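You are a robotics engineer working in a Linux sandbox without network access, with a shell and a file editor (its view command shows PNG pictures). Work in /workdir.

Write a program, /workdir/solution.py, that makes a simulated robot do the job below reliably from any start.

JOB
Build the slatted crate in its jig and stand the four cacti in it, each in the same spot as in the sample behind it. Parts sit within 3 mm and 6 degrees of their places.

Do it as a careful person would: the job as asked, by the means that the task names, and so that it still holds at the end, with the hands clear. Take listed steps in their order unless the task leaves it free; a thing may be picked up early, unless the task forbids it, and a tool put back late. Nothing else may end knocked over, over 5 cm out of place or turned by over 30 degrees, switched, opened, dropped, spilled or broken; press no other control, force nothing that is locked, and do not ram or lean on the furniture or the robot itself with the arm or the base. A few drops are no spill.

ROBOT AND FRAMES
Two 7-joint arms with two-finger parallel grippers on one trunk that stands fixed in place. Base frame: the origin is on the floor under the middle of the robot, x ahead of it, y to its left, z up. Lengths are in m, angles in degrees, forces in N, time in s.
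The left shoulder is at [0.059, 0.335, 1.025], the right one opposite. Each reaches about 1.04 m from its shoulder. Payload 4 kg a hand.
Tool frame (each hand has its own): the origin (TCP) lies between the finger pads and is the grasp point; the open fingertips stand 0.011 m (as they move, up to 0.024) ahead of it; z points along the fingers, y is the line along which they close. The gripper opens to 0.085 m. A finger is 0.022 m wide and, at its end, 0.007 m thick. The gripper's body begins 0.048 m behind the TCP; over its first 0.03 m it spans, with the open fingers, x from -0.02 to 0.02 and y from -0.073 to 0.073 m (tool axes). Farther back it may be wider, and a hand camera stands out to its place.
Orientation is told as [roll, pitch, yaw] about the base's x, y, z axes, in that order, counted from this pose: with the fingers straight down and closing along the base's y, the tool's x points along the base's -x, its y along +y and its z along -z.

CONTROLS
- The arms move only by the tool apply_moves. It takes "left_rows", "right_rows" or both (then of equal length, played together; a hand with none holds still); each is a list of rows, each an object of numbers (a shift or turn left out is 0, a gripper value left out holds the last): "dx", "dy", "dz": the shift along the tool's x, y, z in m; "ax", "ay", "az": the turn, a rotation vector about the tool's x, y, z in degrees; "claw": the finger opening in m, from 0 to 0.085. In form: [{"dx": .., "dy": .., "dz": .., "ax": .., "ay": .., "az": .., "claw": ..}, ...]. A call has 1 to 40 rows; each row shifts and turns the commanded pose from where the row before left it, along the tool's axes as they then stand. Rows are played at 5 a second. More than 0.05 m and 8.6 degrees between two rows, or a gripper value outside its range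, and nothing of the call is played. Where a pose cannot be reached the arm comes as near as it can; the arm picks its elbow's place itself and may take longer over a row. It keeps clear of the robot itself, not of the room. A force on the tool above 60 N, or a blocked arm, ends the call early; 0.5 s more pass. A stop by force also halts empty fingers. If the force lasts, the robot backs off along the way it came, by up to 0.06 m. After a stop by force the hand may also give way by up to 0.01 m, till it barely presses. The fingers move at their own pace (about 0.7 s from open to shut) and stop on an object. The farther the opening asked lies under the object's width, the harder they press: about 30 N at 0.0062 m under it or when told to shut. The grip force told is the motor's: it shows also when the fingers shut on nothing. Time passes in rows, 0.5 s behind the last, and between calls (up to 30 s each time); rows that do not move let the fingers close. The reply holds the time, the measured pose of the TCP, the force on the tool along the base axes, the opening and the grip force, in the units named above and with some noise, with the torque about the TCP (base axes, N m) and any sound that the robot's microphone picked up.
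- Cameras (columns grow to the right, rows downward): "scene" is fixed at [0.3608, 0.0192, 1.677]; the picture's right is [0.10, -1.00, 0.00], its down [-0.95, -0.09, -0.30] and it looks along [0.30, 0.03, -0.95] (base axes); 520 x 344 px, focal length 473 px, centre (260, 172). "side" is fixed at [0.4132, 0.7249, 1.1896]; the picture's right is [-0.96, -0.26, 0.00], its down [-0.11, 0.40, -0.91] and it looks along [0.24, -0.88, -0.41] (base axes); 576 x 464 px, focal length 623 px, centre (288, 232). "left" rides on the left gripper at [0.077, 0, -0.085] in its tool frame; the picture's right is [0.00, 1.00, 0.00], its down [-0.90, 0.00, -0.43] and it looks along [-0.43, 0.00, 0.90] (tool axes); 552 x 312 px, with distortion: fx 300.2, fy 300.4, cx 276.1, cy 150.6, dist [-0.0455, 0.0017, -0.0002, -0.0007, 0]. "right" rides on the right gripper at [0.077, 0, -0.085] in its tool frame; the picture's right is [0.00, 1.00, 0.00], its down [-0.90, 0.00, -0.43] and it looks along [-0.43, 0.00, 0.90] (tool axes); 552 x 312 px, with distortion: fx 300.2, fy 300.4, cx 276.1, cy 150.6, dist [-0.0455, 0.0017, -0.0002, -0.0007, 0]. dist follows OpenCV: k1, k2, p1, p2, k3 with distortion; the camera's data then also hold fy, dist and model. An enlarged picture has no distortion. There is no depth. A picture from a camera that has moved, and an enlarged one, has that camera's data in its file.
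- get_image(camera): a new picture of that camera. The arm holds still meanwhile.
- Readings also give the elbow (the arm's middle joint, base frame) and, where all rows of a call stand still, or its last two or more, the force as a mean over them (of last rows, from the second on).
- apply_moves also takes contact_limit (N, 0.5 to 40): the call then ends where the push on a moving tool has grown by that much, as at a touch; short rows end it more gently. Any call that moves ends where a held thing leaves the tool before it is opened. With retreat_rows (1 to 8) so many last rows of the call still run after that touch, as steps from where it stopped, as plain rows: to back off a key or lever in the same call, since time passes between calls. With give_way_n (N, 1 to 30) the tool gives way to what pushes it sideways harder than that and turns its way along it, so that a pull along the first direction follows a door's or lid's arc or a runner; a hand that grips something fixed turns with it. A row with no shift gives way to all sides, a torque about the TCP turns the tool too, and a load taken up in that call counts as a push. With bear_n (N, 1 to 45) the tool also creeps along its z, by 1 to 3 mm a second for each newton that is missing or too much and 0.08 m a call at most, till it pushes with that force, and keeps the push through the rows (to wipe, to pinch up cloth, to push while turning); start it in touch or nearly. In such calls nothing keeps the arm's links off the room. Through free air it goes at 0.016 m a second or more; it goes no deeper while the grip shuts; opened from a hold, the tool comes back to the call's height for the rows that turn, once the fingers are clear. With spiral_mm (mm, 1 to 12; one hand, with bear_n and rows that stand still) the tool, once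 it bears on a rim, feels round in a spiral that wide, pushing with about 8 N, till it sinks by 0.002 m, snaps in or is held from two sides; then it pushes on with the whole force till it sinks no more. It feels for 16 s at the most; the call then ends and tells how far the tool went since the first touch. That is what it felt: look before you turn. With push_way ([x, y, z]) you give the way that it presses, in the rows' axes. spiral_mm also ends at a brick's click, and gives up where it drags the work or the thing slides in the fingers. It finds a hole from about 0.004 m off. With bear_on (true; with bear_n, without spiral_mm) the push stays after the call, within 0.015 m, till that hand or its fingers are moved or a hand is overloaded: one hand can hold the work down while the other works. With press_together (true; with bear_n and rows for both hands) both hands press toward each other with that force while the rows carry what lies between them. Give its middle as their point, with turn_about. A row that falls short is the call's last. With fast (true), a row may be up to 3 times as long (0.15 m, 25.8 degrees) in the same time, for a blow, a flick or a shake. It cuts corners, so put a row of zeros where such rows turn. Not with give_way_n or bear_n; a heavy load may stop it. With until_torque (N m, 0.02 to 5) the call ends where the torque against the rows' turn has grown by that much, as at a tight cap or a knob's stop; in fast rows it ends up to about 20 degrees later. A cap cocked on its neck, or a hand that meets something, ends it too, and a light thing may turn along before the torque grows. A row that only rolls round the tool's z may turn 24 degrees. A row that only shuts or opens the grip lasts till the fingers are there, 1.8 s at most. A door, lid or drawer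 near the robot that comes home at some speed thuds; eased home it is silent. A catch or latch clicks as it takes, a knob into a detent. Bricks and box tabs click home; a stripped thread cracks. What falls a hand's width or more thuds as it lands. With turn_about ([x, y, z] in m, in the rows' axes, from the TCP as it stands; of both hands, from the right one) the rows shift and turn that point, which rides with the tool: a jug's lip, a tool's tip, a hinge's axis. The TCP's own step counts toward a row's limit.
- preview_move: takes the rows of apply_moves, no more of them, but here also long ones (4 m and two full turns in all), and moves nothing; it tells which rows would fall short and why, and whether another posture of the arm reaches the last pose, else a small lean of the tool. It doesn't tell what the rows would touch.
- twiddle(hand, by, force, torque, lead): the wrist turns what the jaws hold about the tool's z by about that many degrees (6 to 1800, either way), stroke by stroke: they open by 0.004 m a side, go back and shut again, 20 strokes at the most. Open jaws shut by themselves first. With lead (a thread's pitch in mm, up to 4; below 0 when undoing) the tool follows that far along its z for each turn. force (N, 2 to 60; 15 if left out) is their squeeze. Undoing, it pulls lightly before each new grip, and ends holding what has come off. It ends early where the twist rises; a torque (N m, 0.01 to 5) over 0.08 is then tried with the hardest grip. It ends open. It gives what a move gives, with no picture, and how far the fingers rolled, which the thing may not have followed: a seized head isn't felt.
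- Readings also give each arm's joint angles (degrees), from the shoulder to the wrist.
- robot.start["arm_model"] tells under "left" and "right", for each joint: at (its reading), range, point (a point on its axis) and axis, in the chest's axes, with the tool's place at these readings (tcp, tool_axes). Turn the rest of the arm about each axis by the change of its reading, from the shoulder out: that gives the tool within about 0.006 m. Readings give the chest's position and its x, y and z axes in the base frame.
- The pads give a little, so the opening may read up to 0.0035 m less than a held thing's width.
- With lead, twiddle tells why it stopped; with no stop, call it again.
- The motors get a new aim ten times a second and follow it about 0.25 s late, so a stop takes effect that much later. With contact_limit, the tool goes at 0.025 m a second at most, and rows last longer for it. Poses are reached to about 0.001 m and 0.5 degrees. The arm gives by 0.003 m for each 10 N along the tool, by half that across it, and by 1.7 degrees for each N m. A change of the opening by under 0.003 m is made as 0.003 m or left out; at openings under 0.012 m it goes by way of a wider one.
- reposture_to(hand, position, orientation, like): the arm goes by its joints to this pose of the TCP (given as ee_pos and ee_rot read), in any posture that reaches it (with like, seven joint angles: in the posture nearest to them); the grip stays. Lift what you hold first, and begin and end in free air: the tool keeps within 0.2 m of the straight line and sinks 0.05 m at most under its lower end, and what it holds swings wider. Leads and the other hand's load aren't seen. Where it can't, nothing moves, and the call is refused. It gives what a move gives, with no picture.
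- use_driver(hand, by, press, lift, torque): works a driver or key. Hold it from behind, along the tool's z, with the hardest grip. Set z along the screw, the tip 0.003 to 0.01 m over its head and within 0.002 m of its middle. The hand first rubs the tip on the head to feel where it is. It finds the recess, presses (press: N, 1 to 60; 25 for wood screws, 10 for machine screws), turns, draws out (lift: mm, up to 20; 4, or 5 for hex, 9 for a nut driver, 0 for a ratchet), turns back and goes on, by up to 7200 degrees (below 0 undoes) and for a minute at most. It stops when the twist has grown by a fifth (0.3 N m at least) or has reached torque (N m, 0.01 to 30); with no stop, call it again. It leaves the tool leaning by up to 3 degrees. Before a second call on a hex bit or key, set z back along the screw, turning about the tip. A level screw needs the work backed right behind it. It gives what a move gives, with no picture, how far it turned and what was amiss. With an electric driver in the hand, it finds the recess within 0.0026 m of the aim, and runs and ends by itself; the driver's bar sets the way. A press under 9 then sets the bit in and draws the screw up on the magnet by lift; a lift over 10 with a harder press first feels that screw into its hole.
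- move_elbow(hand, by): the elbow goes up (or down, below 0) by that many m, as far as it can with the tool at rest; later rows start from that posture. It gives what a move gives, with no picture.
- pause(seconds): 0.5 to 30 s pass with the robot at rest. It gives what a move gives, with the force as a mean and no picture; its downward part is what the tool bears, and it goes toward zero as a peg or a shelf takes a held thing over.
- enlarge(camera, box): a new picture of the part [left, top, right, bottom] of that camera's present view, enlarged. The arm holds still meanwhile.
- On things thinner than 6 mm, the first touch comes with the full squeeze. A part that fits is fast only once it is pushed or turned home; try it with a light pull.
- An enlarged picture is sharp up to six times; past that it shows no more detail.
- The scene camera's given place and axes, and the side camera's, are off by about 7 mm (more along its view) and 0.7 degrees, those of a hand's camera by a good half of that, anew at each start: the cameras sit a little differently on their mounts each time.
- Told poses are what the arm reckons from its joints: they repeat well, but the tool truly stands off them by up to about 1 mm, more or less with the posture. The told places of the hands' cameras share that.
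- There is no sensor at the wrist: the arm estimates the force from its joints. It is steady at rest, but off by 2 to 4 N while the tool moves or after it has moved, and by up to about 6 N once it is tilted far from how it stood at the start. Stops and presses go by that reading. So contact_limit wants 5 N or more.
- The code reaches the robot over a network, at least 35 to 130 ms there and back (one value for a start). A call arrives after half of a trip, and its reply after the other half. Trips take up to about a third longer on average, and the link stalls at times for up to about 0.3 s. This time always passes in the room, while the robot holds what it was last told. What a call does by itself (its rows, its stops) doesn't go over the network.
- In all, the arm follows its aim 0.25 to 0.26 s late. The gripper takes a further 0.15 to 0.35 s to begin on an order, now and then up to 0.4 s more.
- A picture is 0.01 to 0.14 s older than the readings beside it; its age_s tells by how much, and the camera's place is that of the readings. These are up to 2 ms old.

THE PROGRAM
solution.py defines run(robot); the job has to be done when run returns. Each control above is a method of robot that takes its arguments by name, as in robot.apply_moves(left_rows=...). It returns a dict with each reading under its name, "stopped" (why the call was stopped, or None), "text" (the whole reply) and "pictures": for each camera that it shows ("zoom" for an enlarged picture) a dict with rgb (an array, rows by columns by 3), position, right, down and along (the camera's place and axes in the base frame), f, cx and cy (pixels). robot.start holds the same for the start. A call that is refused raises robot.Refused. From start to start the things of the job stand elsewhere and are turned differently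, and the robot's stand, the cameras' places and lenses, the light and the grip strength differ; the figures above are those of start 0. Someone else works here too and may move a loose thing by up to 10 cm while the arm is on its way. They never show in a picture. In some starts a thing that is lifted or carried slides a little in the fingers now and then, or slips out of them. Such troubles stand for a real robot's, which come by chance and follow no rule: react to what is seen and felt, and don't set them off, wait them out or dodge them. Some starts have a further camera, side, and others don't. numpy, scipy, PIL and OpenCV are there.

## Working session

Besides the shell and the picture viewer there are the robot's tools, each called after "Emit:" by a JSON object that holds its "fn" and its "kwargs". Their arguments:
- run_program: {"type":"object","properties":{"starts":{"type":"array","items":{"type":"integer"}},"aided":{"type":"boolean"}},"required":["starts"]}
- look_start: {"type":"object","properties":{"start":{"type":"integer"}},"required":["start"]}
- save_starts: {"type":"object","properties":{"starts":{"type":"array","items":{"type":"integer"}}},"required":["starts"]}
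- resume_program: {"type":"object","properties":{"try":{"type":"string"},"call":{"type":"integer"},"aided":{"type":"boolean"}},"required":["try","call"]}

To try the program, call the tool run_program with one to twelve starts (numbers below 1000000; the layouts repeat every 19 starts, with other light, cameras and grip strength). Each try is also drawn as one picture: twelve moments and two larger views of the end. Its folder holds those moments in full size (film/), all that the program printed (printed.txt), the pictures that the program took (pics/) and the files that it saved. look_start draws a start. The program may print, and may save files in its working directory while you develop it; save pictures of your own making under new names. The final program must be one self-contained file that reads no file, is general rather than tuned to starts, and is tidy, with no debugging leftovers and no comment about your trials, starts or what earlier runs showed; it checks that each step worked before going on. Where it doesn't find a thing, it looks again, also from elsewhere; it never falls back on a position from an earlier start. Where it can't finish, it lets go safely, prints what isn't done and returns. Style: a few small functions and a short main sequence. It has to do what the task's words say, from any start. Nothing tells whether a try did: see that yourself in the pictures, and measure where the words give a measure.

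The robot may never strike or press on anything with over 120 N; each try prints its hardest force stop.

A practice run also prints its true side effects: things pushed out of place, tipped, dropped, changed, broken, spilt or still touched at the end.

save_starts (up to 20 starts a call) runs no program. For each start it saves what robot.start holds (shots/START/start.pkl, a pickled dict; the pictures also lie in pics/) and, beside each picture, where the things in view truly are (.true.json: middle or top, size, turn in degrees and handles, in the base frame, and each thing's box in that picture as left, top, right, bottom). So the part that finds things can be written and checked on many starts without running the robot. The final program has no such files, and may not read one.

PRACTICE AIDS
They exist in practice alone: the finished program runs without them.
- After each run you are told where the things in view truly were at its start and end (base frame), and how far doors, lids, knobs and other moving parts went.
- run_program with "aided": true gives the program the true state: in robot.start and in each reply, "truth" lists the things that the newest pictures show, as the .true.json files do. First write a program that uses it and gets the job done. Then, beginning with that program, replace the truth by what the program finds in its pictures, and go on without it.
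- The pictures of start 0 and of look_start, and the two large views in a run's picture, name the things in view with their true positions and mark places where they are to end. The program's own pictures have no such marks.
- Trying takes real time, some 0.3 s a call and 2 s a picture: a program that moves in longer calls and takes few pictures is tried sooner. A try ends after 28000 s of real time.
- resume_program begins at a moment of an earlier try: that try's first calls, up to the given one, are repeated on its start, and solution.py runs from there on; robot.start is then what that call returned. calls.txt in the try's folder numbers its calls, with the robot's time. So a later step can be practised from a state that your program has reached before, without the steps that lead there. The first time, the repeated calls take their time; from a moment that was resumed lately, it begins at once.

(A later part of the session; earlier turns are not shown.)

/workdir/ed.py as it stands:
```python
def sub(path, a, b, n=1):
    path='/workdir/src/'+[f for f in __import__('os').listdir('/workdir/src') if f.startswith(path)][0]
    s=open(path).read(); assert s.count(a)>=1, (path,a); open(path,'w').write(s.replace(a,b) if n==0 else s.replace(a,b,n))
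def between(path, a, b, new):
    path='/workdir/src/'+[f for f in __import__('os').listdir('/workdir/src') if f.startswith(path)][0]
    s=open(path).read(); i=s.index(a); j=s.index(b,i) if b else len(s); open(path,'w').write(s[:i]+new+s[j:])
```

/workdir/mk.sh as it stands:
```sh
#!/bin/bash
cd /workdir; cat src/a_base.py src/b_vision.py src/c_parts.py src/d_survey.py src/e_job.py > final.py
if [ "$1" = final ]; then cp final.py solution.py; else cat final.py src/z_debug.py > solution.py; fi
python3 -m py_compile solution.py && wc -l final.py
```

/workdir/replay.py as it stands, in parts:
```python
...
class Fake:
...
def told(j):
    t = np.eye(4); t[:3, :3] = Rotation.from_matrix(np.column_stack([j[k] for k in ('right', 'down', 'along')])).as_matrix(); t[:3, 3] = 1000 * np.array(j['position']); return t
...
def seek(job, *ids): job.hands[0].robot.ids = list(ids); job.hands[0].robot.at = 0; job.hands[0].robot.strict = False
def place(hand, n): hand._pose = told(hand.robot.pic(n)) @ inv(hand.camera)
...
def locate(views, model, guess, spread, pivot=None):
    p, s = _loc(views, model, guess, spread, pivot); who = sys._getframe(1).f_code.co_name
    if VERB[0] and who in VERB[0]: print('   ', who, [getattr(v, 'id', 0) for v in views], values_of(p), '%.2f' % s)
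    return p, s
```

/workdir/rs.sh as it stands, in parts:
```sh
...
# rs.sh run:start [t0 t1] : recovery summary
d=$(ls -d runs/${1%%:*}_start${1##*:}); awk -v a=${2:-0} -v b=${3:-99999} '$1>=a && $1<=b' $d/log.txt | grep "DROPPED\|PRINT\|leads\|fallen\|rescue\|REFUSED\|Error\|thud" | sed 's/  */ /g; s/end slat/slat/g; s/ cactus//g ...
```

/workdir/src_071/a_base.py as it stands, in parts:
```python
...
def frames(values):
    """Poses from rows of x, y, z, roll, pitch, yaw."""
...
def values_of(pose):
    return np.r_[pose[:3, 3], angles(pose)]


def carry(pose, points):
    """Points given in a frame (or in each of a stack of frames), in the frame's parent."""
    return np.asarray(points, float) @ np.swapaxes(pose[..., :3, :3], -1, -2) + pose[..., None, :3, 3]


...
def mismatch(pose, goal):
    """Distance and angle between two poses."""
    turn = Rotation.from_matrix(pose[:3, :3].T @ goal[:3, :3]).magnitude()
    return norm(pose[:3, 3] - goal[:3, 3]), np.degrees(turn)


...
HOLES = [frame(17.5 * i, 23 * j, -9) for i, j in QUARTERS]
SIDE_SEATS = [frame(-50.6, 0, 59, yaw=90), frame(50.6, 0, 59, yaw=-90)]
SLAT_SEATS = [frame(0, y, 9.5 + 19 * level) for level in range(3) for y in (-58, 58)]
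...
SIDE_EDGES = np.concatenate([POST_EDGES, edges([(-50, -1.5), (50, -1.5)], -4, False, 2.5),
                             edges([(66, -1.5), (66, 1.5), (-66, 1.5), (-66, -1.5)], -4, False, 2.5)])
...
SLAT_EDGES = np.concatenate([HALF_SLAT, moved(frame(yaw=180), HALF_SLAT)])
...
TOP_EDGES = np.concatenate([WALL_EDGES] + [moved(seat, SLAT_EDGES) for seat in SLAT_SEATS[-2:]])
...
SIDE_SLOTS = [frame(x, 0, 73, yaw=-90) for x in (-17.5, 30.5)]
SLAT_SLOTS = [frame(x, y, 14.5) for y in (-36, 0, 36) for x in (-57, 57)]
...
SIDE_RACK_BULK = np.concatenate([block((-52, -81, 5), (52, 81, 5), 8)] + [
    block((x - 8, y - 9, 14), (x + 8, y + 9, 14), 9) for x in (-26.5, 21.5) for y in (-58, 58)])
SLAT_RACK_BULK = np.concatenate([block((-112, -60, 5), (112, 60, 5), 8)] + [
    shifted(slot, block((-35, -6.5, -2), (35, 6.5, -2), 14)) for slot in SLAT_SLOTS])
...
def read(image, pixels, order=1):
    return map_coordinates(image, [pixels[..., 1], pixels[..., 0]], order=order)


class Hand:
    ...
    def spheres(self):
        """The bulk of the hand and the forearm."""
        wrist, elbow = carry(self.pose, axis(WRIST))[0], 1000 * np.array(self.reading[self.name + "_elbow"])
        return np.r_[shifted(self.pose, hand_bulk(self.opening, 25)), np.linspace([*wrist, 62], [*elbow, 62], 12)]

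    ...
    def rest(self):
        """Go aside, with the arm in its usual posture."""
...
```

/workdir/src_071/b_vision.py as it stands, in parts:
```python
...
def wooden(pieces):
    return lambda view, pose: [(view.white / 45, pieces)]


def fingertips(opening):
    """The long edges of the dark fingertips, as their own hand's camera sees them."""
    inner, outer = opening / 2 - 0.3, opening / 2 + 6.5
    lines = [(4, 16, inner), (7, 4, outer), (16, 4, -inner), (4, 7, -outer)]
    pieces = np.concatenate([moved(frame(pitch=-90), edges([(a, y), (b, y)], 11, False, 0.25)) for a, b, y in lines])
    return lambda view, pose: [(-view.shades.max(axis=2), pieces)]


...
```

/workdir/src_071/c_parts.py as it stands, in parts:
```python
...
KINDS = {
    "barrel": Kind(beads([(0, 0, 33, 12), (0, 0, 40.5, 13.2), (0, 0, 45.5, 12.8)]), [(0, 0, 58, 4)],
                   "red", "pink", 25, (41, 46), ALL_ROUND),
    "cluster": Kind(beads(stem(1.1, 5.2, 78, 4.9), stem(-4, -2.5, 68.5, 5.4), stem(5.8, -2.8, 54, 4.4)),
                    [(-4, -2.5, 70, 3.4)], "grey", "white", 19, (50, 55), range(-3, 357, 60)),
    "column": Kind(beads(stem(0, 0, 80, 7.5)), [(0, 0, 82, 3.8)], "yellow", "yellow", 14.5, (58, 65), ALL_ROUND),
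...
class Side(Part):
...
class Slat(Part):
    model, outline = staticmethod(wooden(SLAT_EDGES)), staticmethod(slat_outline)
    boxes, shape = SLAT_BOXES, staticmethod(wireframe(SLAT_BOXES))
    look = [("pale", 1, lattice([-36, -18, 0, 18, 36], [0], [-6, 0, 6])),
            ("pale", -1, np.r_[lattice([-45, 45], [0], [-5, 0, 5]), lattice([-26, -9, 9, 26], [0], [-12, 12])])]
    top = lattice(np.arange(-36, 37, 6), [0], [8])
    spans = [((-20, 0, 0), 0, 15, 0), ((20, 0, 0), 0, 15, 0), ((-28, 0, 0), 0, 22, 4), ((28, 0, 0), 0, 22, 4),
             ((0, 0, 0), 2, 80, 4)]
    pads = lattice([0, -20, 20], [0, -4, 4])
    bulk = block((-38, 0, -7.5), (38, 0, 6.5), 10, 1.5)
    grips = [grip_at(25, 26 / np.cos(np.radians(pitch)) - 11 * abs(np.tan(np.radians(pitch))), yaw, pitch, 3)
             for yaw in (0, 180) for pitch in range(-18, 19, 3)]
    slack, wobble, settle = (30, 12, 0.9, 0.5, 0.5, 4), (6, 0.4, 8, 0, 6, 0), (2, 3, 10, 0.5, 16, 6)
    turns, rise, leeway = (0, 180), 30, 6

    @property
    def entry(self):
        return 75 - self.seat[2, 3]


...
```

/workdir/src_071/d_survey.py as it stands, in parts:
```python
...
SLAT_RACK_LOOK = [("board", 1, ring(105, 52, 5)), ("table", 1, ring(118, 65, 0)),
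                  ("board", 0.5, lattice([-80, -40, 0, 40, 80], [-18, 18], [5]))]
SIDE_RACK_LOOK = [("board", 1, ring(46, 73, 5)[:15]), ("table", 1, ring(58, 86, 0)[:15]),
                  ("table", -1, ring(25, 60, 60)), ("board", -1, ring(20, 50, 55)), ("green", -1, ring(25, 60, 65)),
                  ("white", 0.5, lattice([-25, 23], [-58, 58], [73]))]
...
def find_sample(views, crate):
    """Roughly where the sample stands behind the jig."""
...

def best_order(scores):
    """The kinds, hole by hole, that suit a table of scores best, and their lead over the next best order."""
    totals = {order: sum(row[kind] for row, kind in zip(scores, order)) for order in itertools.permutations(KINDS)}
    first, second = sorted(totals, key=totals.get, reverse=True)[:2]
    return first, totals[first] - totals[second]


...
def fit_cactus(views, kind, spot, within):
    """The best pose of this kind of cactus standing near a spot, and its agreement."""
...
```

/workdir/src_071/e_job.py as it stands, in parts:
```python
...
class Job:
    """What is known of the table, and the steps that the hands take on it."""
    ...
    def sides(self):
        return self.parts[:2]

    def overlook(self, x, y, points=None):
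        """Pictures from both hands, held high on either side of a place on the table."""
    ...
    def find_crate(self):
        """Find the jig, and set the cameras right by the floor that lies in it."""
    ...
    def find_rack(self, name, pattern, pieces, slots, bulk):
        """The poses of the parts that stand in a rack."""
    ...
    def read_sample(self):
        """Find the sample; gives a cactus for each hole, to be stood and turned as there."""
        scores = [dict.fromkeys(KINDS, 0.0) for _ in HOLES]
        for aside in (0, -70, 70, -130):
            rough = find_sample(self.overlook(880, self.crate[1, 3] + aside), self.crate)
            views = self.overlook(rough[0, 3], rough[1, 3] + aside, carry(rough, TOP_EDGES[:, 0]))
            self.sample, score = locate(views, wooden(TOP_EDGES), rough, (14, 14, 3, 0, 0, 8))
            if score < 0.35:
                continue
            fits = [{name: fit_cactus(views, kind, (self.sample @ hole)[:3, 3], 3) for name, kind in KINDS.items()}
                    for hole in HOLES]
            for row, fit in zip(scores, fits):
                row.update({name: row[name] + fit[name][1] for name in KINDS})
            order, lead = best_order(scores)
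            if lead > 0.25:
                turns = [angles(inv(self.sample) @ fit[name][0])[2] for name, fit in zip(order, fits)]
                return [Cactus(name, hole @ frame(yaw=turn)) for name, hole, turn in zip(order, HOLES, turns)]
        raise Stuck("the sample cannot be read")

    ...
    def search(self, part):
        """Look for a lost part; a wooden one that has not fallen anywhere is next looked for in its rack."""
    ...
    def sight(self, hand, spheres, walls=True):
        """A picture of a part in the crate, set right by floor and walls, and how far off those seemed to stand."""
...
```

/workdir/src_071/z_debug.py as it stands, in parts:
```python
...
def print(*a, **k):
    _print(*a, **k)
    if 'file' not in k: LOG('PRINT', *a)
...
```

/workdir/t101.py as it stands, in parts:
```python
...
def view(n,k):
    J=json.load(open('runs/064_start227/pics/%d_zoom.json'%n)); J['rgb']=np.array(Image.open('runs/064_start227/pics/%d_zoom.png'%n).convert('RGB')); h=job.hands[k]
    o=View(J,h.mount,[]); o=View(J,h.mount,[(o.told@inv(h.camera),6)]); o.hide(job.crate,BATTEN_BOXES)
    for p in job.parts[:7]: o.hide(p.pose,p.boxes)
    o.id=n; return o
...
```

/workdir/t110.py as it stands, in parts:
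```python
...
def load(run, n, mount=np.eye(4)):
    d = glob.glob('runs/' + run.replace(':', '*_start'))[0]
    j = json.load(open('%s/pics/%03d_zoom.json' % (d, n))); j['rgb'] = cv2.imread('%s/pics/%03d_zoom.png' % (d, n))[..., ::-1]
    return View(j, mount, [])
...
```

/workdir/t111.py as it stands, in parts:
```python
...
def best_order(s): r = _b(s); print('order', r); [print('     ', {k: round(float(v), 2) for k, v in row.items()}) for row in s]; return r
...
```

View /workdir/v/j420.png

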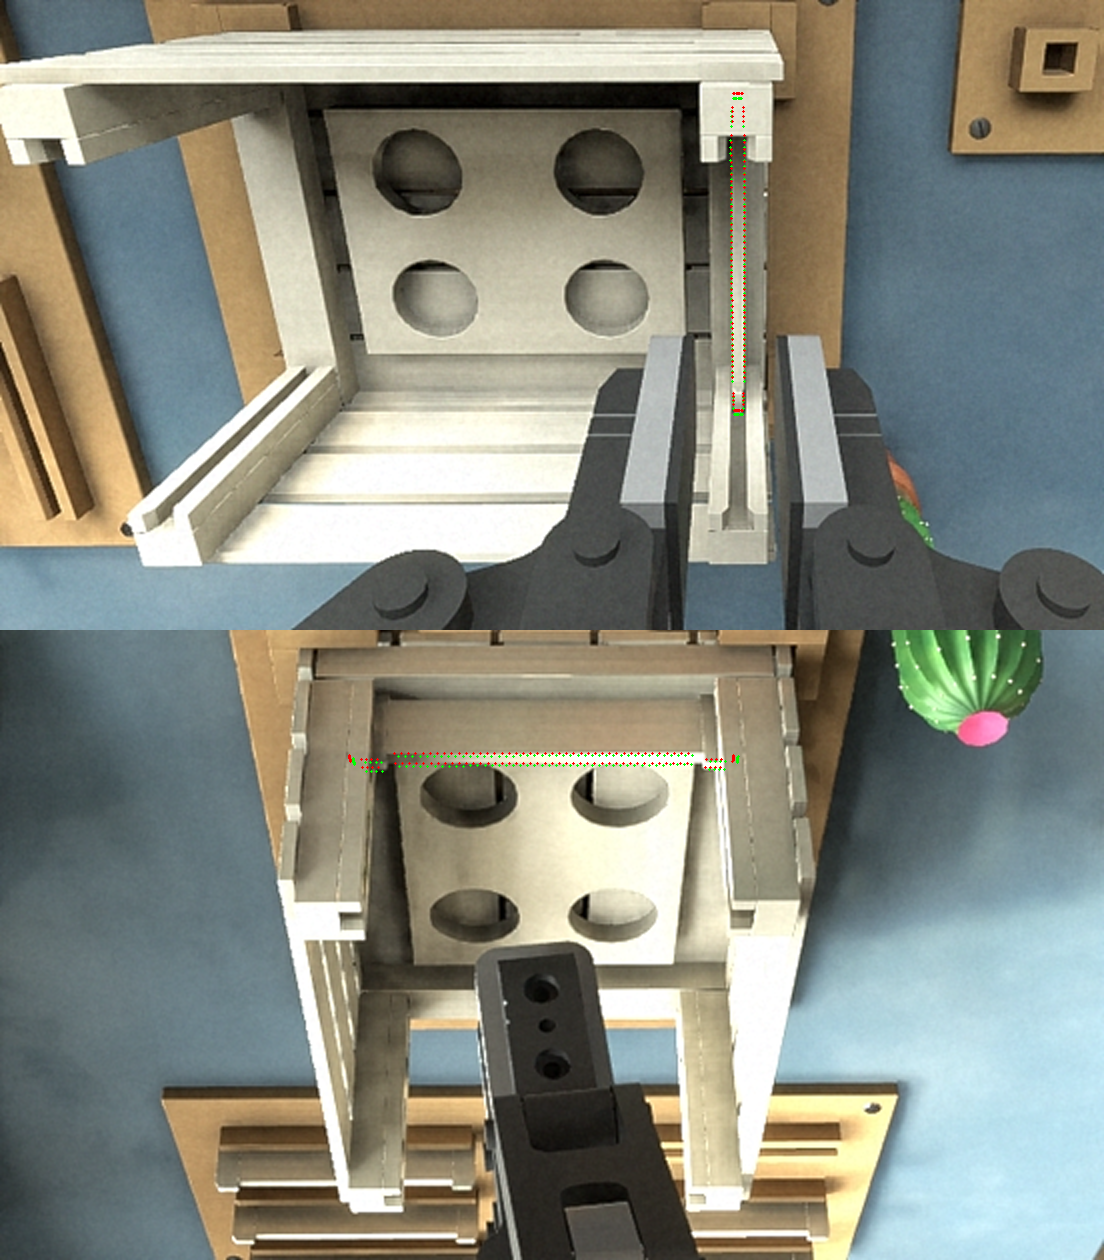

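```bash
cd /workdir && ls -d runs/*/log.txt | sed 's/runs\///;s/\/log.txt//' | tr '\n' ' ' | tail -c 1500; echo; cat > t115.py <<'E'
import glob, re, numpy as np, collections
np.set_printoptions(precision=2, suppress=True, linewidth=200)
R = collections.defaultdict(list)
for f in sorted(glob.glob('runs/0[4-6]*/log.txt')):
    for l in open(f):
        m = re.search(r'L\d+ (\S+) \[.*?\] (.*?) d \[(.*?)\] (-?[\d.]+)', l)
        if m: R[(m[1], m[2].split()[-1])].append((f[5:-8], np.array(m[3].split(), float), float(m[4])))
for k, v in sorted(R.items()):
    s = np.array([x[2] for x in v]); d = np.abs([x[1] for x in v])
    print(k, len(v), 'score', np.percentile(s, [0, 1, 5, 25, 50]), 'd95', np.percentile(d, 95, axis=0), 'd99', np.percentile(d, 99, axis=0))
for k in (('judge', 'slat'), ('judge', 'side'), ('judge', 'cactus')):
    print(k); [print('  ', *x) for x in R[k] if x[2] < 0.42 or np.linalg.norm(x[1][:3]) > 2.3 + 1.5 * (k[1] == 'cactus')]
E
python3 t115.py
```

```text
004_start11 005_start11 006_start11 007_start4 011_start16 012_start16 015_start14 015_start16 015_start3 015_start7 018_start14 018_start7 019_start14 019_start2 019_start3 019_start8 020_start2 020_start3 020_start5 020_start9 021_start3 021_start7 022_start3 023_start3 024_start0 024_start1 024_start16 024_start7 025_start16 026_start7 027_start10 027_start16 027_start17 027_start4 028_start11 028_start12 028_start13 028_start15 030_start15 031_start15 032_start15 033_start21 033_start22 033_start24 033_start25 034_start23 034_start27 034_start28 034_start32 038_start103 038_start110 038_start27 038_start3 039_start110 039_start27 039_start33 039_start37 040_start33 041_start40 041_start41 042_start40 043_start40 044_start42 044_start43 045_start42 046_start43 047_start44 047_start45 047_start46 047_start47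 047_start48 047_start49 049_start211 050_start211 051_start211 052_start211 053_start210 053_start211 053_start50 053_start51 053_start53 053_start55 054_start210 055_start56 055_start57 055_start58 055_start59 055_start60 055_start61 055_start62 055_start63 055_start64 055_start65 055_start66 055_start67 056_start59 057_start59 058_start59 059_start59 060_start59 061_start56 062_start63 062_start68 062_start69 062_start70 063_start63 063_start71 063_start72 063_start73 065_start227 065_start230 066_start227 067_start230 068_start227 069_start227 
('find_ra', 'marks') 76 score [0.47 0.48 0.59 0.76 0.96] d95 [4.72 4.95 0.   0.   0.   0.5 ] d99 [5.9  5.42 0.   0.   0.   0.8 ]
('fit_lyi', 'side') 192 score [0.19 0.22 0.28 0.38 0.45] d95 [2.94 2.59 2.1  5.2  2.84 2.14] d99 [3.52 3.22 3.21 5.8  4.92 2.92]
('judge', 'cactus') 189 score [0.06 0.49 0.55 0.7  0.76] d95 [1.6  1.4  2.92 1.56 1.96 6.92] d99 [ 2.1   2.11  5.25  3.25  2.62 10.73]
('judge', 'side') 76 score [0.62 0.65 0.7  0.82 0.89] d95 [0.6  0.33 1.1  4.5  0.8  0.3 ] d99 [0.72 0.43 1.68 5.   0.83 0.3 ]
('judge', 'slat') 199 score [0.56 0.59 0.62 0.68 0.72] d95 [2.4 0.6 1.  0.  0.8 0.5] d99 [2.7 0.8 1.6 0.  1.3 0.7]
('lean', 'side') 2434 score [0.27 0.42 0.55 0.8  0.92] d95 [0.5 0.2 0.5 0.7 0.  0.2] d99 [0.7  0.3  0.7  2.97 0.   0.4 ]
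('look_ov', 'cactus') 140 score [0.01 0.03 0.59 0.84 0.88] d95 [3.3  2.31 0.4  0.3  0.3  7.22] d99 [7.38 5.16 0.46 0.46 0.97 9.03]
('look_ov', 'side') 122 score [0.08 0.09 0.15 0.81 0.99] d95 [3.69 5.59 1.78 1.09 0.7  1.58] d99 [6.75 7.79 4.62 2.22 2.67 2.87]
('look_ov', 'slat') 659 score [0.03 0.11 0.37 0.91 0.96] d95 [7.33 4.7  1.1  0.7  0.5  1.5 ] d99 [17.95 10.44  1.8   1.9   0.84  3.13]
('measure', 'cactus') 407 score [0.04 0.16 0.34 0.63 0.75] d95 [ 3.6   1.47  5.37  0.8   9.7  10.9 ] d99 [ 5.09  2.1   9.09  1.09 10.6  15.28]
('measure', 'side') 267 score [0.37 0.38 0.44 0.53 0.75] d95 [ 1.87  0.57  6.9   0.   10.5   0.  ] d99 [ 2.43  0.7   8.73  0.   10.8   0.  ]
('measure', 'slat') 1420 score [-0.06  0.09  0.25  0.49  0.59] d95 [4.4 0.4 5.7 0.  7.7 0. ] d99 [6.48 0.5  7.88 0.   8.68 0.  ]
('read_sa', 'marks') 39 score [0.11 0.21 0.47 0.56 0.68] d95 [8.71 5.41 2.31 0.   0.   7.03] d99 [10.6   5.56  2.52  0.    0.    7.42]
('sight', 'marks') 2579 score [0.   0.   0.68 0.81 0.91] d95 [1.9 1.8 0.  0.1 0.1 0.5] d99 [2.62 2.5  0.   0.1  0.1  0.6 ]
('judge', 'slat')
   041_start40 [ 2.7 -0.2 -0.3 -0.  -0.   0.3] 0.72
   041_start41 [ 2.4  0.1 -0.4  0.   0.4  0.1] 0.76
   047_start47 [ 2.4 -0.  -0.4  0.   0.3  0.1] 0.74
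   047_start47 [ 0.3  2.3 -1.7  0.  -2.5 -3.2] 0.71
   047_start49 [ 2.5 -0.  -0.1 -0.   0.1  0.2] 0.69
   047_start49 [ 2.4 -0.3 -0.3  0.   0.2  0.6] 0.78
   053_start211 [2.9 0.1 0.1 0.  0.2 0.1] 0.73
   053_start51 [ 2.5 -0.1 -0.5  0.   0.3  0.2] 0.65
   053_start53 [ 2.6 -0.2 -1.6  0.  -0.3  0.2] 0.62
   055_start56 [ 2.5 -0.3 -0.6  0.  -0.1  0.1] 0.63
   055_start58 [ 2.6  0.1  0.   0.  -0.1  0. ] 0.74
   055_start60 [ 2.3  0.1 -0.2  0.   0.5 -0.1] 0.75
   055_start67 [ 2.6  0.4 -0.8  0.   0.2  0. ] 0.64
   062_start68 [ 2.7 -0.2 -0.1 -0.   0.2 -0.2] 0.63
   062_start68 [ 2.3 -0.4 -0.6  0.   0.3 -0. ] 0.75
   063_start72 [-2.3 -0.2 -0.3 -0.  -0.   0.1] 0.8
('judge', 'side')
('judge', 'cactus')
   047_start46 [ 0.9  0.9  3.9 -0.4  0.4  4.7] 0.71
   053_start210 [ 0.9  1.4 -3.4 -7.3 12.2  4.1] 0.06
   055_start64 [ 1.4 -2.9  2.2 -2.  -1.2  1.7] 0.71
   055_start65 [-1.8  0.7  5.2 -0.9 -0.1 -0. ] 0.76
   055_start65 [-2.   0.9  5.7  0.4  1.7  2.2] 0.77
   055_start65 [-0.9  0.4  4.9 -0.6  0.6  3.7] 0.72
   055_start65 [-1.8  0.2  5.6  0.7  2.1  1.6] 0.75
```

Emit:
{"fn": "save_starts", "kwargs": {"starts": [220,221,222,223,224,225,226,227,228,229,230,231,232,234,235,236,237,238,240,241]}}

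```text
shots/220: start.pkl, pics/000_scene.true.json, pics/000_right.true.json, pics/000_left.true.json, pics/000_side.true.json
shots/221: start.pkl, pics/000_scene.true.json, pics/000_right.true.json, pics/000_left.true.json, pics/000_side.true.json
shots/222: start.pkl, pics/000_scene.true.json, pics/000_right.true.json, pics/000_left.true.json, pics/000_side.true.json
shots/223: start.pkl, pics/000_scene.true.json, pics/000_right.true.json, pics/000_left.true.json, pics/000_side.true.json
shots/224: start.pkl, pics/000_scene.true.json, pics/000_right.true.json, pics/000_left.true.json, pics/000_side.true.json
shots/225: start.pkl, pics/000_scene.true.json, pics/000_right.true.json, pics/000_left.true.json, pics/000_side.true.json
shots/226: start.pkl, pics/000_scene.true.json, pics/000_right.true.json, pics/000_left.true.json, pics/000_side.true.json
shots/227: start.pkl, pics/000_scene.true.json, pics/000_right.true.json, pics/000_left.true.json, pics/000_side.true.json
shots/228: start.pkl, pics/000_scene.true.json, pics/000_right.true.json, pics/000_left.true.json, pics/000_side.true.json
shots/229: start.pkl, pics/000_scene.true.json, pics/000_right.true.json, pics/000_left.true.json, pics/000_side.true.json
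shots/230: start.pkl, pics/000_scene.true.json, pics/000_right.true.json, pics/000_left.true.json, pics/000_side.true.json
shots/231: start.pkl, pics/000_scene.true.json, pics/000_right.true.json, pics/000_left.true.json, pics/000_side.true.json
shots/232: start.pkl, pics/000_scene.true.json, pics/000_right.true.json, pics/000_left.true.json, pics/000_side.true.json
shots/234: start.pkl, pics/000_scene.true.json, pics/000_right.true.json, pics/000_left.true.json, pics/000_side.true.json
shots/235: start.pkl, pics/000_scene.true.json, pics/000_right.true.json, pics/000_left.true.json, pics/000_side.true.json
shots/236: start.pkl, pics/000_scene.true.json, pics/000_right.true.json, pics/000_left.true.json, pics/000_side.true.json
shots/237: start.pkl, pics/000_scene.true.json, pics/000_right.true.json, pics/000_left.true.json, pics/000_side.true.json
shots/238: start.pkl, pics/000_scene.true.json, pics/000_right.true.json, pics/000_left.true.json, pics/000_side.true.json
shots/240: start.pkl, pics/000_scene.true.json, pics/000_right.true.json, pics/000_left.true.json, pics/000_side.true.json
shots/241: start.pkl, pics/000_scene.true.json, pics/000_right.true.json, pics/000_left.true.json, pics/000_side.true.json
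```

```bash
cd /workdir && cat > t116.py <<'E'
exec(open('replay.py').read())
out = {}
for run in sys.argv[2:]:
    job = Job(Fake(run)); job.hands[0].robot.strict = False
    try:
        for h in job.hands: h.rest()
        job.crate = job.find_crate(); job.fixtures = []
        job.find_rack("end slats", SLAT_RACK_LOOK, SLAT_EDGES, SLAT_SLOTS, SLAT_RACK_BULK)
        job.find_rack("sides", SIDE_RACK_LOOK, SIDE_EDGES, SIDE_SLOTS, SIDE_RACK_BULK)
    except Stuck as e: print(run, 'stuck', e); continue
    r = job.hands[0].robot
    out[run] = (job.crate, [h.mount for h in job.hands], r.ids[r.at:r.at + 16]); print(run, values_of(job.crate), r.ids[r.at], flush=True)
pickle.dump(out, open(sys.argv[1], 'wb'))
E
(OMP_NUM_THREADS=1 python3 t116.py calA.pkl 064:{220..230} > a.txt 2>&1 &  OMP_NUM_THREADS=1 python3 t116.py calB.pkl 064:231 070:{232..237} 071:{238..241} > b.txt 2>&1; wait); cat a.txt b.txt
```

```text
064:220 [678.12 -40.35 747.92  -0.    -0.01   0.21] 114
064:221 [678.86   9.93 747.87  -0.    -0.01   0.1 ] 115
064:222 [678.63  60.05 747.87  -0.    -0.01   0.23] 116
064:223 [677.35  10.51 747.84   0.01  -0.     0.01] 115
064:224 [677.72   9.37 747.91  -0.01  -0.01  -0.35] 115
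064:225 [677.16  60.08 747.88   0.    -0.     0.21] 114
064:226 [677.21   9.09 747.75  -0.01  -0.    -0.13] 114
064:227 [678.16  10.08 747.85  -0.    -0.01  -0.27] 112
064:228 [678.05   9.02 747.88  -0.01   0.    -0.3 ] 113
064:229 [678.27 -89.77 747.89  -0.    -0.     0.35] 114
064:230 [679.1    9.26 747.97  -0.    -0.02  -0.24] 114
064:231 [677.87  59.72 747.87  -0.    -0.     0.1 ] 115
070:232 [678.69 -40.08 747.81   0.    -0.    -0.34] 114
070:233 [678.07  59.09 747.89   0.    -0.01  -0.33] 115
070:234 [677.54 -40.86 747.85  -0.01  -0.01  -0.42] 114
070:235 [677.97 -39.95 747.82  -0.01  -0.01   0.15] 115
070:236 [677.83   9.72 747.87   0.    -0.01  -0.17] 114
070:237 [677.92 -40.88 748.    -0.    -0.01  -0.16] 114
071:238 [678.24  10.58 747.82   0.    -0.01  -0.15] 115
071:239 [678.44 -40.23 747.84   0.    -0.01  -0.03] 113
071:240 [677.48   8.79 747.86  -0.    -0.01  -0.1 ] 113
071:241 [678.37  59.53 747.91  -0.01  -0.    -0.04] 114
```

```bash
cd /workdir && cat > t117.py <<'E'
exec(open('replay.py').read())
cal = pickle.load(open(sys.argv[1], 'rb'))
def shaded(pieces, k=0.4): return lambda view, pose: [(view.shades.min(axis=2) / k, pieces)]
for run, (crate, mounts, ids) in cal.items():
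    job = Job(Fake(run)); job.crate = crate
    for h, m in zip(job.hands, mounts): h.mount = m; h.rest()
    seek(job, *ids)
    rough = find_sample(job.overlook(880, crate[1, 3]), crate)
    views = job.overlook(rough[0, 3], rough[1, 3], carry(rough, TOP_EDGES[:, 0]))
    line = '%s rough %s' % (run, values_of(rough)[[0, 1, 5]])
    for model, spread in ((wooden(TOP_EDGES), (14, 14, 3, 0, 0, 8)), (shaded(TOP_EDGES), (14, 14, 3, 0, 0, 8)), (shaded(TOP_EDGES), (16, 14, 0, 0, 0, 16))):
        p, s = locate(views, model, rough, spread); line += ' | %s %.2f' % (values_of(p)[[0, 1, 2, 5]].round(1), s)
    single = [locate([v], shaded(TOP_EDGES), p, (4, 4, 0, 0, 0, 2)) for v in views]
    line += ' single %s' % [(np.round(values_of(inv(p) @ q)[:2], 1).tolist(), round(float(s), 2)) for q, s in single]
    fits = [{name: fit_cactus(views, kind, (p @ hole)[:3, 3], 3)[1] for name, kind in KINDS.items()} for hole in HOLES]
    o, lead = best_order(fits); line += ' lead %.2f %s' % (lead, o == ('saguaro', 'column', 'barrel', 'cluster'))
    print(line, flush=True)
E
(OMP_NUM_THREADS=1 python3 t117.py calA.pkl > a.txt 2>&1 &  OMP_NUM_THREADS=1 python3 t117.py calB.pkl > b.txt 2>&1; wait); cat a.txt b.txt
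```

```text
064:220 rough [895.12 -42.35   6.  ] | [896.3 -40.7 769.    5.1] 0.54 | [896.4 -40.7 769.    5. ] 0.57 | [895.4 -41.1 769.9   5. ] 0.54 single [([2.2, 0.8], 0.71), ([0.0, -0.0], 0.64)] lead 0.44 True
064:221 rough [868.86 -13.07  18.  ] | [867.1 -10.9 768.6  17.2] 0.81 | [867.3 -10.8 768.4  17.2] 0.82 | [865.9 -11.4 769.9  17. ] 0.68 single [([1.4, 1.3], 0.89), ([-0.1, -0.1], 0.92)] lead 0.58 True
064:222 rough [859.63  46.05   0.  ] | [859.1  49.5 768.1  -1.9] 0.68 | [859.   49.5 768.1  -1.9] 0.69 | [860.2  50.7 769.9  -0.8] 0.49 single [([0.0, 0.0], 0.92), ([-2.8, -2.0], 0.93)] lead 0.63 True
064:223 rough [882.35 -93.49 -12.  ] | [882.1 -93.  770.5 -15.6] 0.65 | [882.1 -93.  770.6 -15.6] 0.66 | [882.6 -92.9 769.8 -15.7] 0.64 single [([2.0, -0.4], 0.74), ([-0.0, 0.2], 0.79)] lead 0.39 True
064:224 rough [873.72  13.37  36.  ] | [872.9   7.5 770.   35.1] 0.64 | [872.8   7.6 770.3  35. ] 0.77 | [873.    7.5 769.9  35. ] 0.74 single [([-0.0, -0.2], 0.81), ([1.4, 0.1], 0.78)] lead 0.41 True
064:225 rough [831.16 103.08   6.  ] | [828.1 106.5 769.2   5.3] 0.86 | [827.9 106.5 769.4   5.3] 0.83 | [827.5 106.6 769.9   5.4] 0.83 single [([0.1, 0.1], 0.91), ([-1.1, -0.2], 0.91)] lead 0.66 True
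064:226 rough [855.21   1.09  -6.  ] | [852.2   2.5 770.5  -4.3] 0.91 | [852.2   2.4 770.6  -4.3] 0.91 | [853.    2.2 769.8  -4. ] 0.89 single [([0.1, -0.1], 0.91), ([-0.6, 0.7], 0.93)] lead 0.43 True
064:227 rough [880.16  98.08   6.  ] | [884.4  94.8 767.8   5.2] 0.77 | [884.3  94.7 767.9   5.2] 0.79 | [882.2  93.7 769.8   5. ] 0.56 single [([-1.6, 2.1], 0.89), ([0.0, 0.0], 0.91)] lead 0.54 True
064:228 rough [835.05  34.02  -6.  ] | [839.2  33.6 770.1 -12. ] 0.78 | [839.1  33.5 770.2 -12. ] 0.78 | [839.4  33.6 769.9 -12. ] 0.78 single [([0.0, -0.5], 0.81), ([0.1, 0.3], 0.78)] lead 0.52 True
064:229 rough [ 886.27 -205.77  -12.  ] | [ 895.4 -202.4  768.2   -3. ] 0.20 | [ 876.  -202.7  769.7   -4.4] 0.20 | [ 870.1 -200.8  769.9    0.9] 0.31 single [([-3.1, 0.0], 0.75), ([-5.9, -1.7], 0.72)] lead 0.49 True
064:230 rough [869.1   16.26  24.  ] | [872.3  13.1 770.1  23.8] 0.71 | [872.4  13.1 770.   23.7] 0.73 | [872.5  13.1 770.   23.7] 0.73 single [([-0.2, 0.1], 0.71), ([0.3, -0.1], 0.74)] lead 0.55 True
064:231 rough [861.87  81.72 -18.  ] | [862.7  84.  768.6 -21.4] 0.71 | [862.5  84.1 768.8 -21.3] 0.77 | [860.5  84.5 769.9 -21.6] 0.76 single [([-0.1, 0.5], 0.8), ([1.3, -0.5], 0.79)] lead 0.54 True
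070:232 rough [850.69  -6.08  24.  ] | [848.2  -5.3 768.5  24.3] 0.91 | [848.1  -5.4 768.8  24.4] 0.91 | [847.1  -6.  769.8  24.4] 0.82 single [([-0.3, 1.1], 0.91), ([0.3, -0.1], 0.93)] lead 0.66 True
070:233 rough [904.07   3.09  24.  ] | [905.2   8.2 768.   16.8] 0.22 | [905.4   7.7 768.2  17.6] 0.25 | [903.8   6.1 769.9  11.7] 0.54 single [([-2.4, -0.1], 0.66), ([0.0, 0.0], 0.71)] lead 0.34 True
070:234 rough [885.54  62.14   0.  ] | [890.1  58.  769.3   0.6] 0.38 | [890.2  58.  769.4   0.6] 0.45 | [889.7  58.  769.9   0.6] 0.45 single [([-2.7, 0.2], 0.58), ([-0.0, -0.2], 0.55)] lead 0.46 True
070:235 rough [876.97 -77.95   0.  ] | [876.  -74.5 771.3   1.8] 0.60 | [876.  -74.5 771.4   1.8] 0.61 | [877.4 -73.2 769.8   1.9] 0.37 single [([1.8, -2.2], 0.71), ([0.0, 0.0], 0.7)] lead 0.37 True
070:236 rough [873.83 124.72 -12.  ] | [875.  128.3 769.5 -11.7] 0.60 | [874.9 128.3 769.6 -11.6] 0.59 | [874.7 128.4 769.9 -11.6] 0.59 single [([-0.1, 0.0], 0.64), ([0.5, -0.1], 0.54)] lead 0.49 True
070:237 rough [849.92 -27.88  12.  ] | [847.8 -27.3 771.9  14.7] 0.87 | [847.7 -27.3 772.2  14.7] 0.89 | [848.9 -26.1 770.   14.7] 0.50 single [([0.0, -2.2], 0.91), ([1.9, 0.0], 0.92)] lead 0.33 True
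071:238 rough [889.24   2.58 -18.  ] | [889.8   4.7 769.8 -19.1] 0.65 | [889.6   4.7 769.7 -19.1] 0.68 | [889.5   4.7 769.8 -19.1] 0.68 single [([-0.7, 0.0], 0.7), ([0.2, 0.1], 0.67)] lead 0.46 True
071:239 rough [889.44 -42.23   0.  ] | [898.6 -41.5 770.    4.9] 0.34 | [895.9 -41.7 770.1   4.8] 0.43 | [896.2 -41.8 769.8   4.7] 0.43 single [([2.9, -0.1], 0.52), ([-0.0, 0.2], 0.55)] lead 0.27 True
071:240 rough [864.48 -17.21  18.  ] | [865.1 -11.8 767.7  17.4] 0.88 | [865.2 -11.7 767.6  17.4] 0.88 | [864.3 -12.5 769.9  17.5] 0.62 single [([-0.0, 1.9], 0.9), ([-1.3, -0.0], 0.92)] lead 0.52 True
071:241 rough [853.37  48.53   0.  ] | [856.   48.5 770.4  -1.6] 0.72 | [855.9  48.5 770.5  -1.6] 0.76 | [856.4  48.3 769.9  -1.5] 0.77 single [([0.5, -0.2], 0.77), ([-0.1, 0.6], 0.77)] lead 0.52 True
```

```bash
cd /workdir && python3 - <<'E'
from ed import *
sub('b','''def fingertips(opening):''','''def shaded(pieces):
    """Wooden edges that may lie in deep shade: only their contrast counts."""
    return lambda view, pose: [(view.shades.min(axis=2) / 0.4, pieces)]


def fingertips(opening):''')
sub('d','''def best_order(scores):''','''def fit_sample(views, rough):
    """The sample's pose and its agreement; each view is set right by the sample's rim."""
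    poses, scores = zip(*[locate([view], shaded(TOP_EDGES), rough, (24, 14, 0, 0, 0, 16)) for view in views])
    sample = frames(np.mean([values_of(pose) for pose in poses], axis=0))
    for view, pose in zip(views, poses):
        view.pose = sample @ inv(pose) @ view.pose
    return sample, min(scores) * (mismatch(*poses)[0] < 12)


def best_order(scores):''')
sub('e','''            self.sample, score = locate(views, wooden(TOP_EDGES), rough, (14, 14, 3, 0, 0, 8))
            if score < 0.35:''','''            self.sample, score = fit_sample(views, rough)
            if score < 0.3:''')
sub('c','''    turns, rise, leeway = (0, 180), 30, 6
''','''    turns, rise, leeway = (0, 180), 30, 6
    tolerance = (12, 3, 3)  # lengthwise the grooves set its place, and hide its ends
''')
E
./mk.sh final
cat > t118.py <<'E'
exec(open('replay.py').read())
cal = pickle.load(open(sys.argv[1], 'rb'))
for run, (crate, mounts, ids) in cal.items():
    job = Job(Fake(run)); job.crate = crate
    for h, m in zip(job.hands, mounts): h.mount = m; h.rest()
    seek(job, *ids)
    for aside in (0, -70, 70, -130)[:{'071:239': 4, '070:233': 2, '064:229': 2}.get(run, 1)]:
        rough = find_sample(job.overlook(880, crate[1, 3] + aside), crate)
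        views = job.overlook(rough[0, 3], rough[1, 3] + aside, carry(rough, TOP_EDGES[:, 0])); before = [v.pose for v in views]
        p, s = fit_sample(views, rough)
        line = '%s rough %s fit %s %.2f apart %.1f' % (run, values_of(rough)[[0, 1, 5]].round(), values_of(p)[[0, 1, 5]].round(1), s, 2 * mismatch(before[0] @ inv(views[0].pose) @ p, p)[0])
        fits = [{name: fit_cactus(views, kind, (p @ hole)[:3, 3], 3)[1] for name, kind in KINDS.items()} for hole in HOLES]
        o, lead = best_order(fits); line += ' lead %.2f %s' % (lead, o == ('saguaro', 'column', 'barrel', 'cluster'))
        print(line, flush=True)
E
(OMP_NUM_THREADS=1 python3 t118.py calA.pkl > a.txt 2>&1 &  OMP_NUM_THREADS=1 python3 t118.py calB.pkl > b.txt 2>&1; wait); cat a.txt b.txt
```

```text
1734 final.py
064:220 rough [895. -42.   6.] fit [896.5 -40.6   5.1] 0.64 apart 2.4 lead 0.49 True
064:221 rough [869. -13.  18.] fit [866.3 -10.6  17.7] 0.89 apart 2.0 lead 0.50 True
064:222 rough [860.  46.   0.] fit [858.8  49.7  -1.4] 0.92 apart 3.5 lead 0.60 True
064:223 rough [882. -93. -12.] fit [883.6 -93.2 -15.6] 0.74 apart 2.1 lead 0.48 True
064:224 rough [874.  13.  36.] fit [873.6   7.9  35. ] 0.78 apart 1.4 lead 0.49 True
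064:225 rough [831. 103.   6.] fit [827.  106.5   5.4] 0.91 apart 1.3 lead 0.64 True
064:226 rough [855.   1.  -6.] fit [852.8   2.5  -4.4] 0.91 apart 1.1 lead 0.58 True
064:227 rough [880.  98.   6.] fit [881.3  94.6   5.2] 0.89 apart 2.7 lead 0.56 True
064:228 rough [835.  34.  -6.] fit [839.5  33.5 -12. ] 0.78 apart 0.8 lead 0.56 True
064:229 rough [ 886. -206.  -12.] fit [ 865.3 -201.6    0.9] 0.75 apart 3.7 lead 0.57 True
064:229 rough [ 862. -203.    6.] fit [ 865.1 -201.7    0.9] 0.76 apart 4.9 lead 0.47 True
064:230 rough [869.  16.  24.] fit [872.5  13.1  23.8] 0.71 apart 0.6 lead 0.55 True
064:231 rough [862.  82. -18.] fit [861.1  84.2 -21.4] 0.79 apart 1.7 lead 0.50 True
070:232 rough [851.  -6.  24.] fit [846.9  -5.5  24.3] 0.91 apart 1.3 lead 0.64 True
070:233 rough [904.   3.  24.] fit [902.6   5.8  11.7] 0.66 apart 2.4 lead 0.39 True
070:233 rough [895.   3.  18.] fit [902.8   5.8  11.7] 0.51 apart 2.0 lead 0.37 True
070:234 rough [886.  62.   0.] fit [888.4  58.    0.6] 0.55 apart 2.7 lead 0.44 True
070:235 rough [877. -78.   0.] fit [878.4 -74.3   1.7] 0.70 apart 2.9 lead 0.53 True
070:236 rough [874. 125. -12.] fit [874.8 128.3 -11.7] 0.54 apart 0.6 lead 0.48 True
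070:237 rough [850. -28.  12.] fit [850.2 -27.   14.7] 0.91 apart 3.0 lead 0.60 True
071:238 rough [889.   3. -18.] fit [889.3   4.9 -19.2] 0.68 apart 0.9 lead 0.41 True
071:239 rough [889. -42.   0.] fit [897.6 -41.6   4.9] 0.52 apart 3.0 lead 0.37 True
071:239 rough [892. -42.  18.] fit [897.8 -41.6   4.9] 0.58 apart 2.3 lead 0.29 True
071:239 rough [925. -45. -36.] fit [914.2 -50.8 -36.7] 0.14 apart 2.1 lead 0.03 False
071:239 rough [901. -39.  12.] fit [897.4 -41.7   4.9] 0.55 apart 2.6 lead 0.32 True
071:240 rough [864. -17.  18.] fit [863.4 -11.8  17.5] 0.90 apart 2.3 lead 0.55 True
071:241 rough [853.  49.   0.] fit [856.6  48.5  -1.7] 0.77 apart 1.1 lead 0.60 True
```

```bash
cd /workdir && cat > t119.py <<'E'
exec(open('replay.py').read())
cal = pickle.load(open(sys.argv[1], 'rb'))
for run, (crate, mounts, ids) in cal.items():
    job = Job(Fake(run)); job.crate = crate; L, R = job.hands; r = L.robot
    for h, m in zip(job.hands, mounts): h.mount = m; h.rest()
    job.parts = [Side('side', crate @ s, s) for s in SIDE_SEATS]
    for s in job.sides: s.done = True
    info = []
    for n in r.ids:
        j = json.load(open('%s/pics/%03d_zoom.json' % (r.dir, n))); info.append((n, (told(j) @ inv(L.camera))[:3, 3], j['f']))
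    pairs = [(a[0], b[0]) for z, a, b in zip(info, info[2:], info[3:]) if a[0] > 200 and a[2] > 500 and z[2] < 400 and norm(a[1] - z[1]) < 1 and abs(a[1][1] - crate[1, 3] - 160) < 5]
    for ids in pairs[:5]:
        for h, n in zip(job.hands, ids): place(h, n)
        seek(job, *ids); views = [job.sight(h, job.sides[0].spheres(), False)[0] for h in job.hands]; line = '%s %s' % (run, ids)
        for seat in SLAT_SEATS:
            part = Slat('s', crate @ seat, seat)
            p, s = locate(views, part.model, part.pose, part.settle, part.pose); off = inv(part.pose) @ p
            ok = norm(off[:3, 3] / part.tolerance) < 1 and off[2, 2] > np.cos(np.radians(6))
            line += '  %.2f%s' % (s, '*' if ok else ' ')
        print(line, flush=True)
E
(OMP_NUM_THREADS=1 python3 t119.py calA.pkl > a.txt 2>&1 &  OMP_NUM_THREADS=1 python3 t119.py calB.pkl > b.txt 2>&1; wait); cat a.txt b.txt
```

```text
064:220 (838, 840)  0.21*  0.44*  0.54   0.61   0.86*  0.86*
064:221 (501, 504)  0.46   0.77*  0.70*  0.44   0.44   0.19 
064:221 (829, 831)  0.19   0.48*  0.49   0.75   0.83*  0.88*
064:222 (520, 522)  0.49   0.71*  0.74*  0.40   0.46   0.18 
064:222 (1187, 1189)  0.25   0.45   0.50   0.66   0.81*  0.91*
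064:223 (804, 806)  0.20   0.45*  0.52   0.70   0.89*  0.88*
064:224 (804, 806)  0.25   0.31   0.50   0.29   0.84   0.86 
064:225 (351, 353)  0.41   0.45   0.30*  0.29   0.26   0.29 
064:225 (828, 830)  0.18   0.50*  0.54   0.67   0.85*  0.86*
064:226 (455, 457)  0.73*  0.43   0.42   0.23   0.20   0.21 
064:226 (482, 484)  0.75*  0.43   0.44   0.25   0.19   0.23 
064:226 (710, 712)  0.27   0.48   0.53   0.73*  0.88*  0.45 
064:226 (935, 937)  0.23   0.47*  0.52   0.69   0.87*  0.87*
064:227 (493, 495)  0.53   0.75*  0.75*  0.68   0.45   0.45 
064:227 (553, 555)  0.53   0.75*  0.73*  0.69   0.38   0.45 
064:227 (605, 608)  0.53   0.75*  0.73*  0.69   0.43   0.46 
064:227 (616, 618)  0.53   0.75*  0.74*  0.67   0.45   0.47 
064:227 (773, 775)  0.25   0.47   0.50   0.73*  0.83*  0.42 
064:228 (800, 802)  0.16   0.57*  0.50   0.72   0.80*  0.84*
064:231 (829, 831)  0.21*  0.57*  0.44   0.73   0.79*  0.88*
070:232 (329, 331)  0.43   0.38   0.26   0.28*  0.15   0.27 
070:232 (836, 838)  0.22*  0.48*  0.46   0.70   0.81*  0.86*
070:233 (380, 382)  0.35   0.42   0.23   0.19   0.16   0.19 
070:233 (436, 438)  0.62*  0.33   0.40   0.15   0.14*  0.15 
070:233 (551, 553)  0.63*  0.42   0.41   0.17   0.18   0.17 
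070:233 (693, 695)  0.69*  0.34   0.39   0.17   0.18   0.17 
070:233 (823, 825)  0.67*  0.34   0.38   0.16   0.14   0.16 
070:234 (484, 486)  0.42   0.69*  0.69*  0.35   0.40   0.22 
070:234 (544, 546)  0.43   0.67*  0.65*  0.37   0.40   0.24 
070:234 (575, 577)  0.39   0.68*  0.67*  0.37   0.35   0.12 
070:234 (635, 637)  0.43   0.66*  0.67*  0.39   0.41   0.19*
070:234 (704, 706)  0.46   0.66*  0.67*  0.36   0.40   0.17 
070:235 (804, 806)  0.18*  0.33*  0.50   0.60   0.82*  0.82*
070:236 (359, 361)  0.44   0.40   0.23   0.34   0.24   0.31 
070:236 (866, 868)  0.46*  0.30   0.61   0.58   0.79*  0.87*
070:237 (845, 847)  0.20   0.50   0.49   0.68   0.83*  0.83*
071:238 (450, 452)  0.75*  0.78*  0.51   0.44   0.25   0.22 
071:238 (824, 826)  0.23   0.50*  0.48   0.74   0.81*  0.87*
071:240 (777, 779)  0.19   0.45*  0.55   0.65   0.83*  0.87*
071:241 (885, 887)  0.13*  0.50*  0.55   0.65   0.79*  0.88*
```

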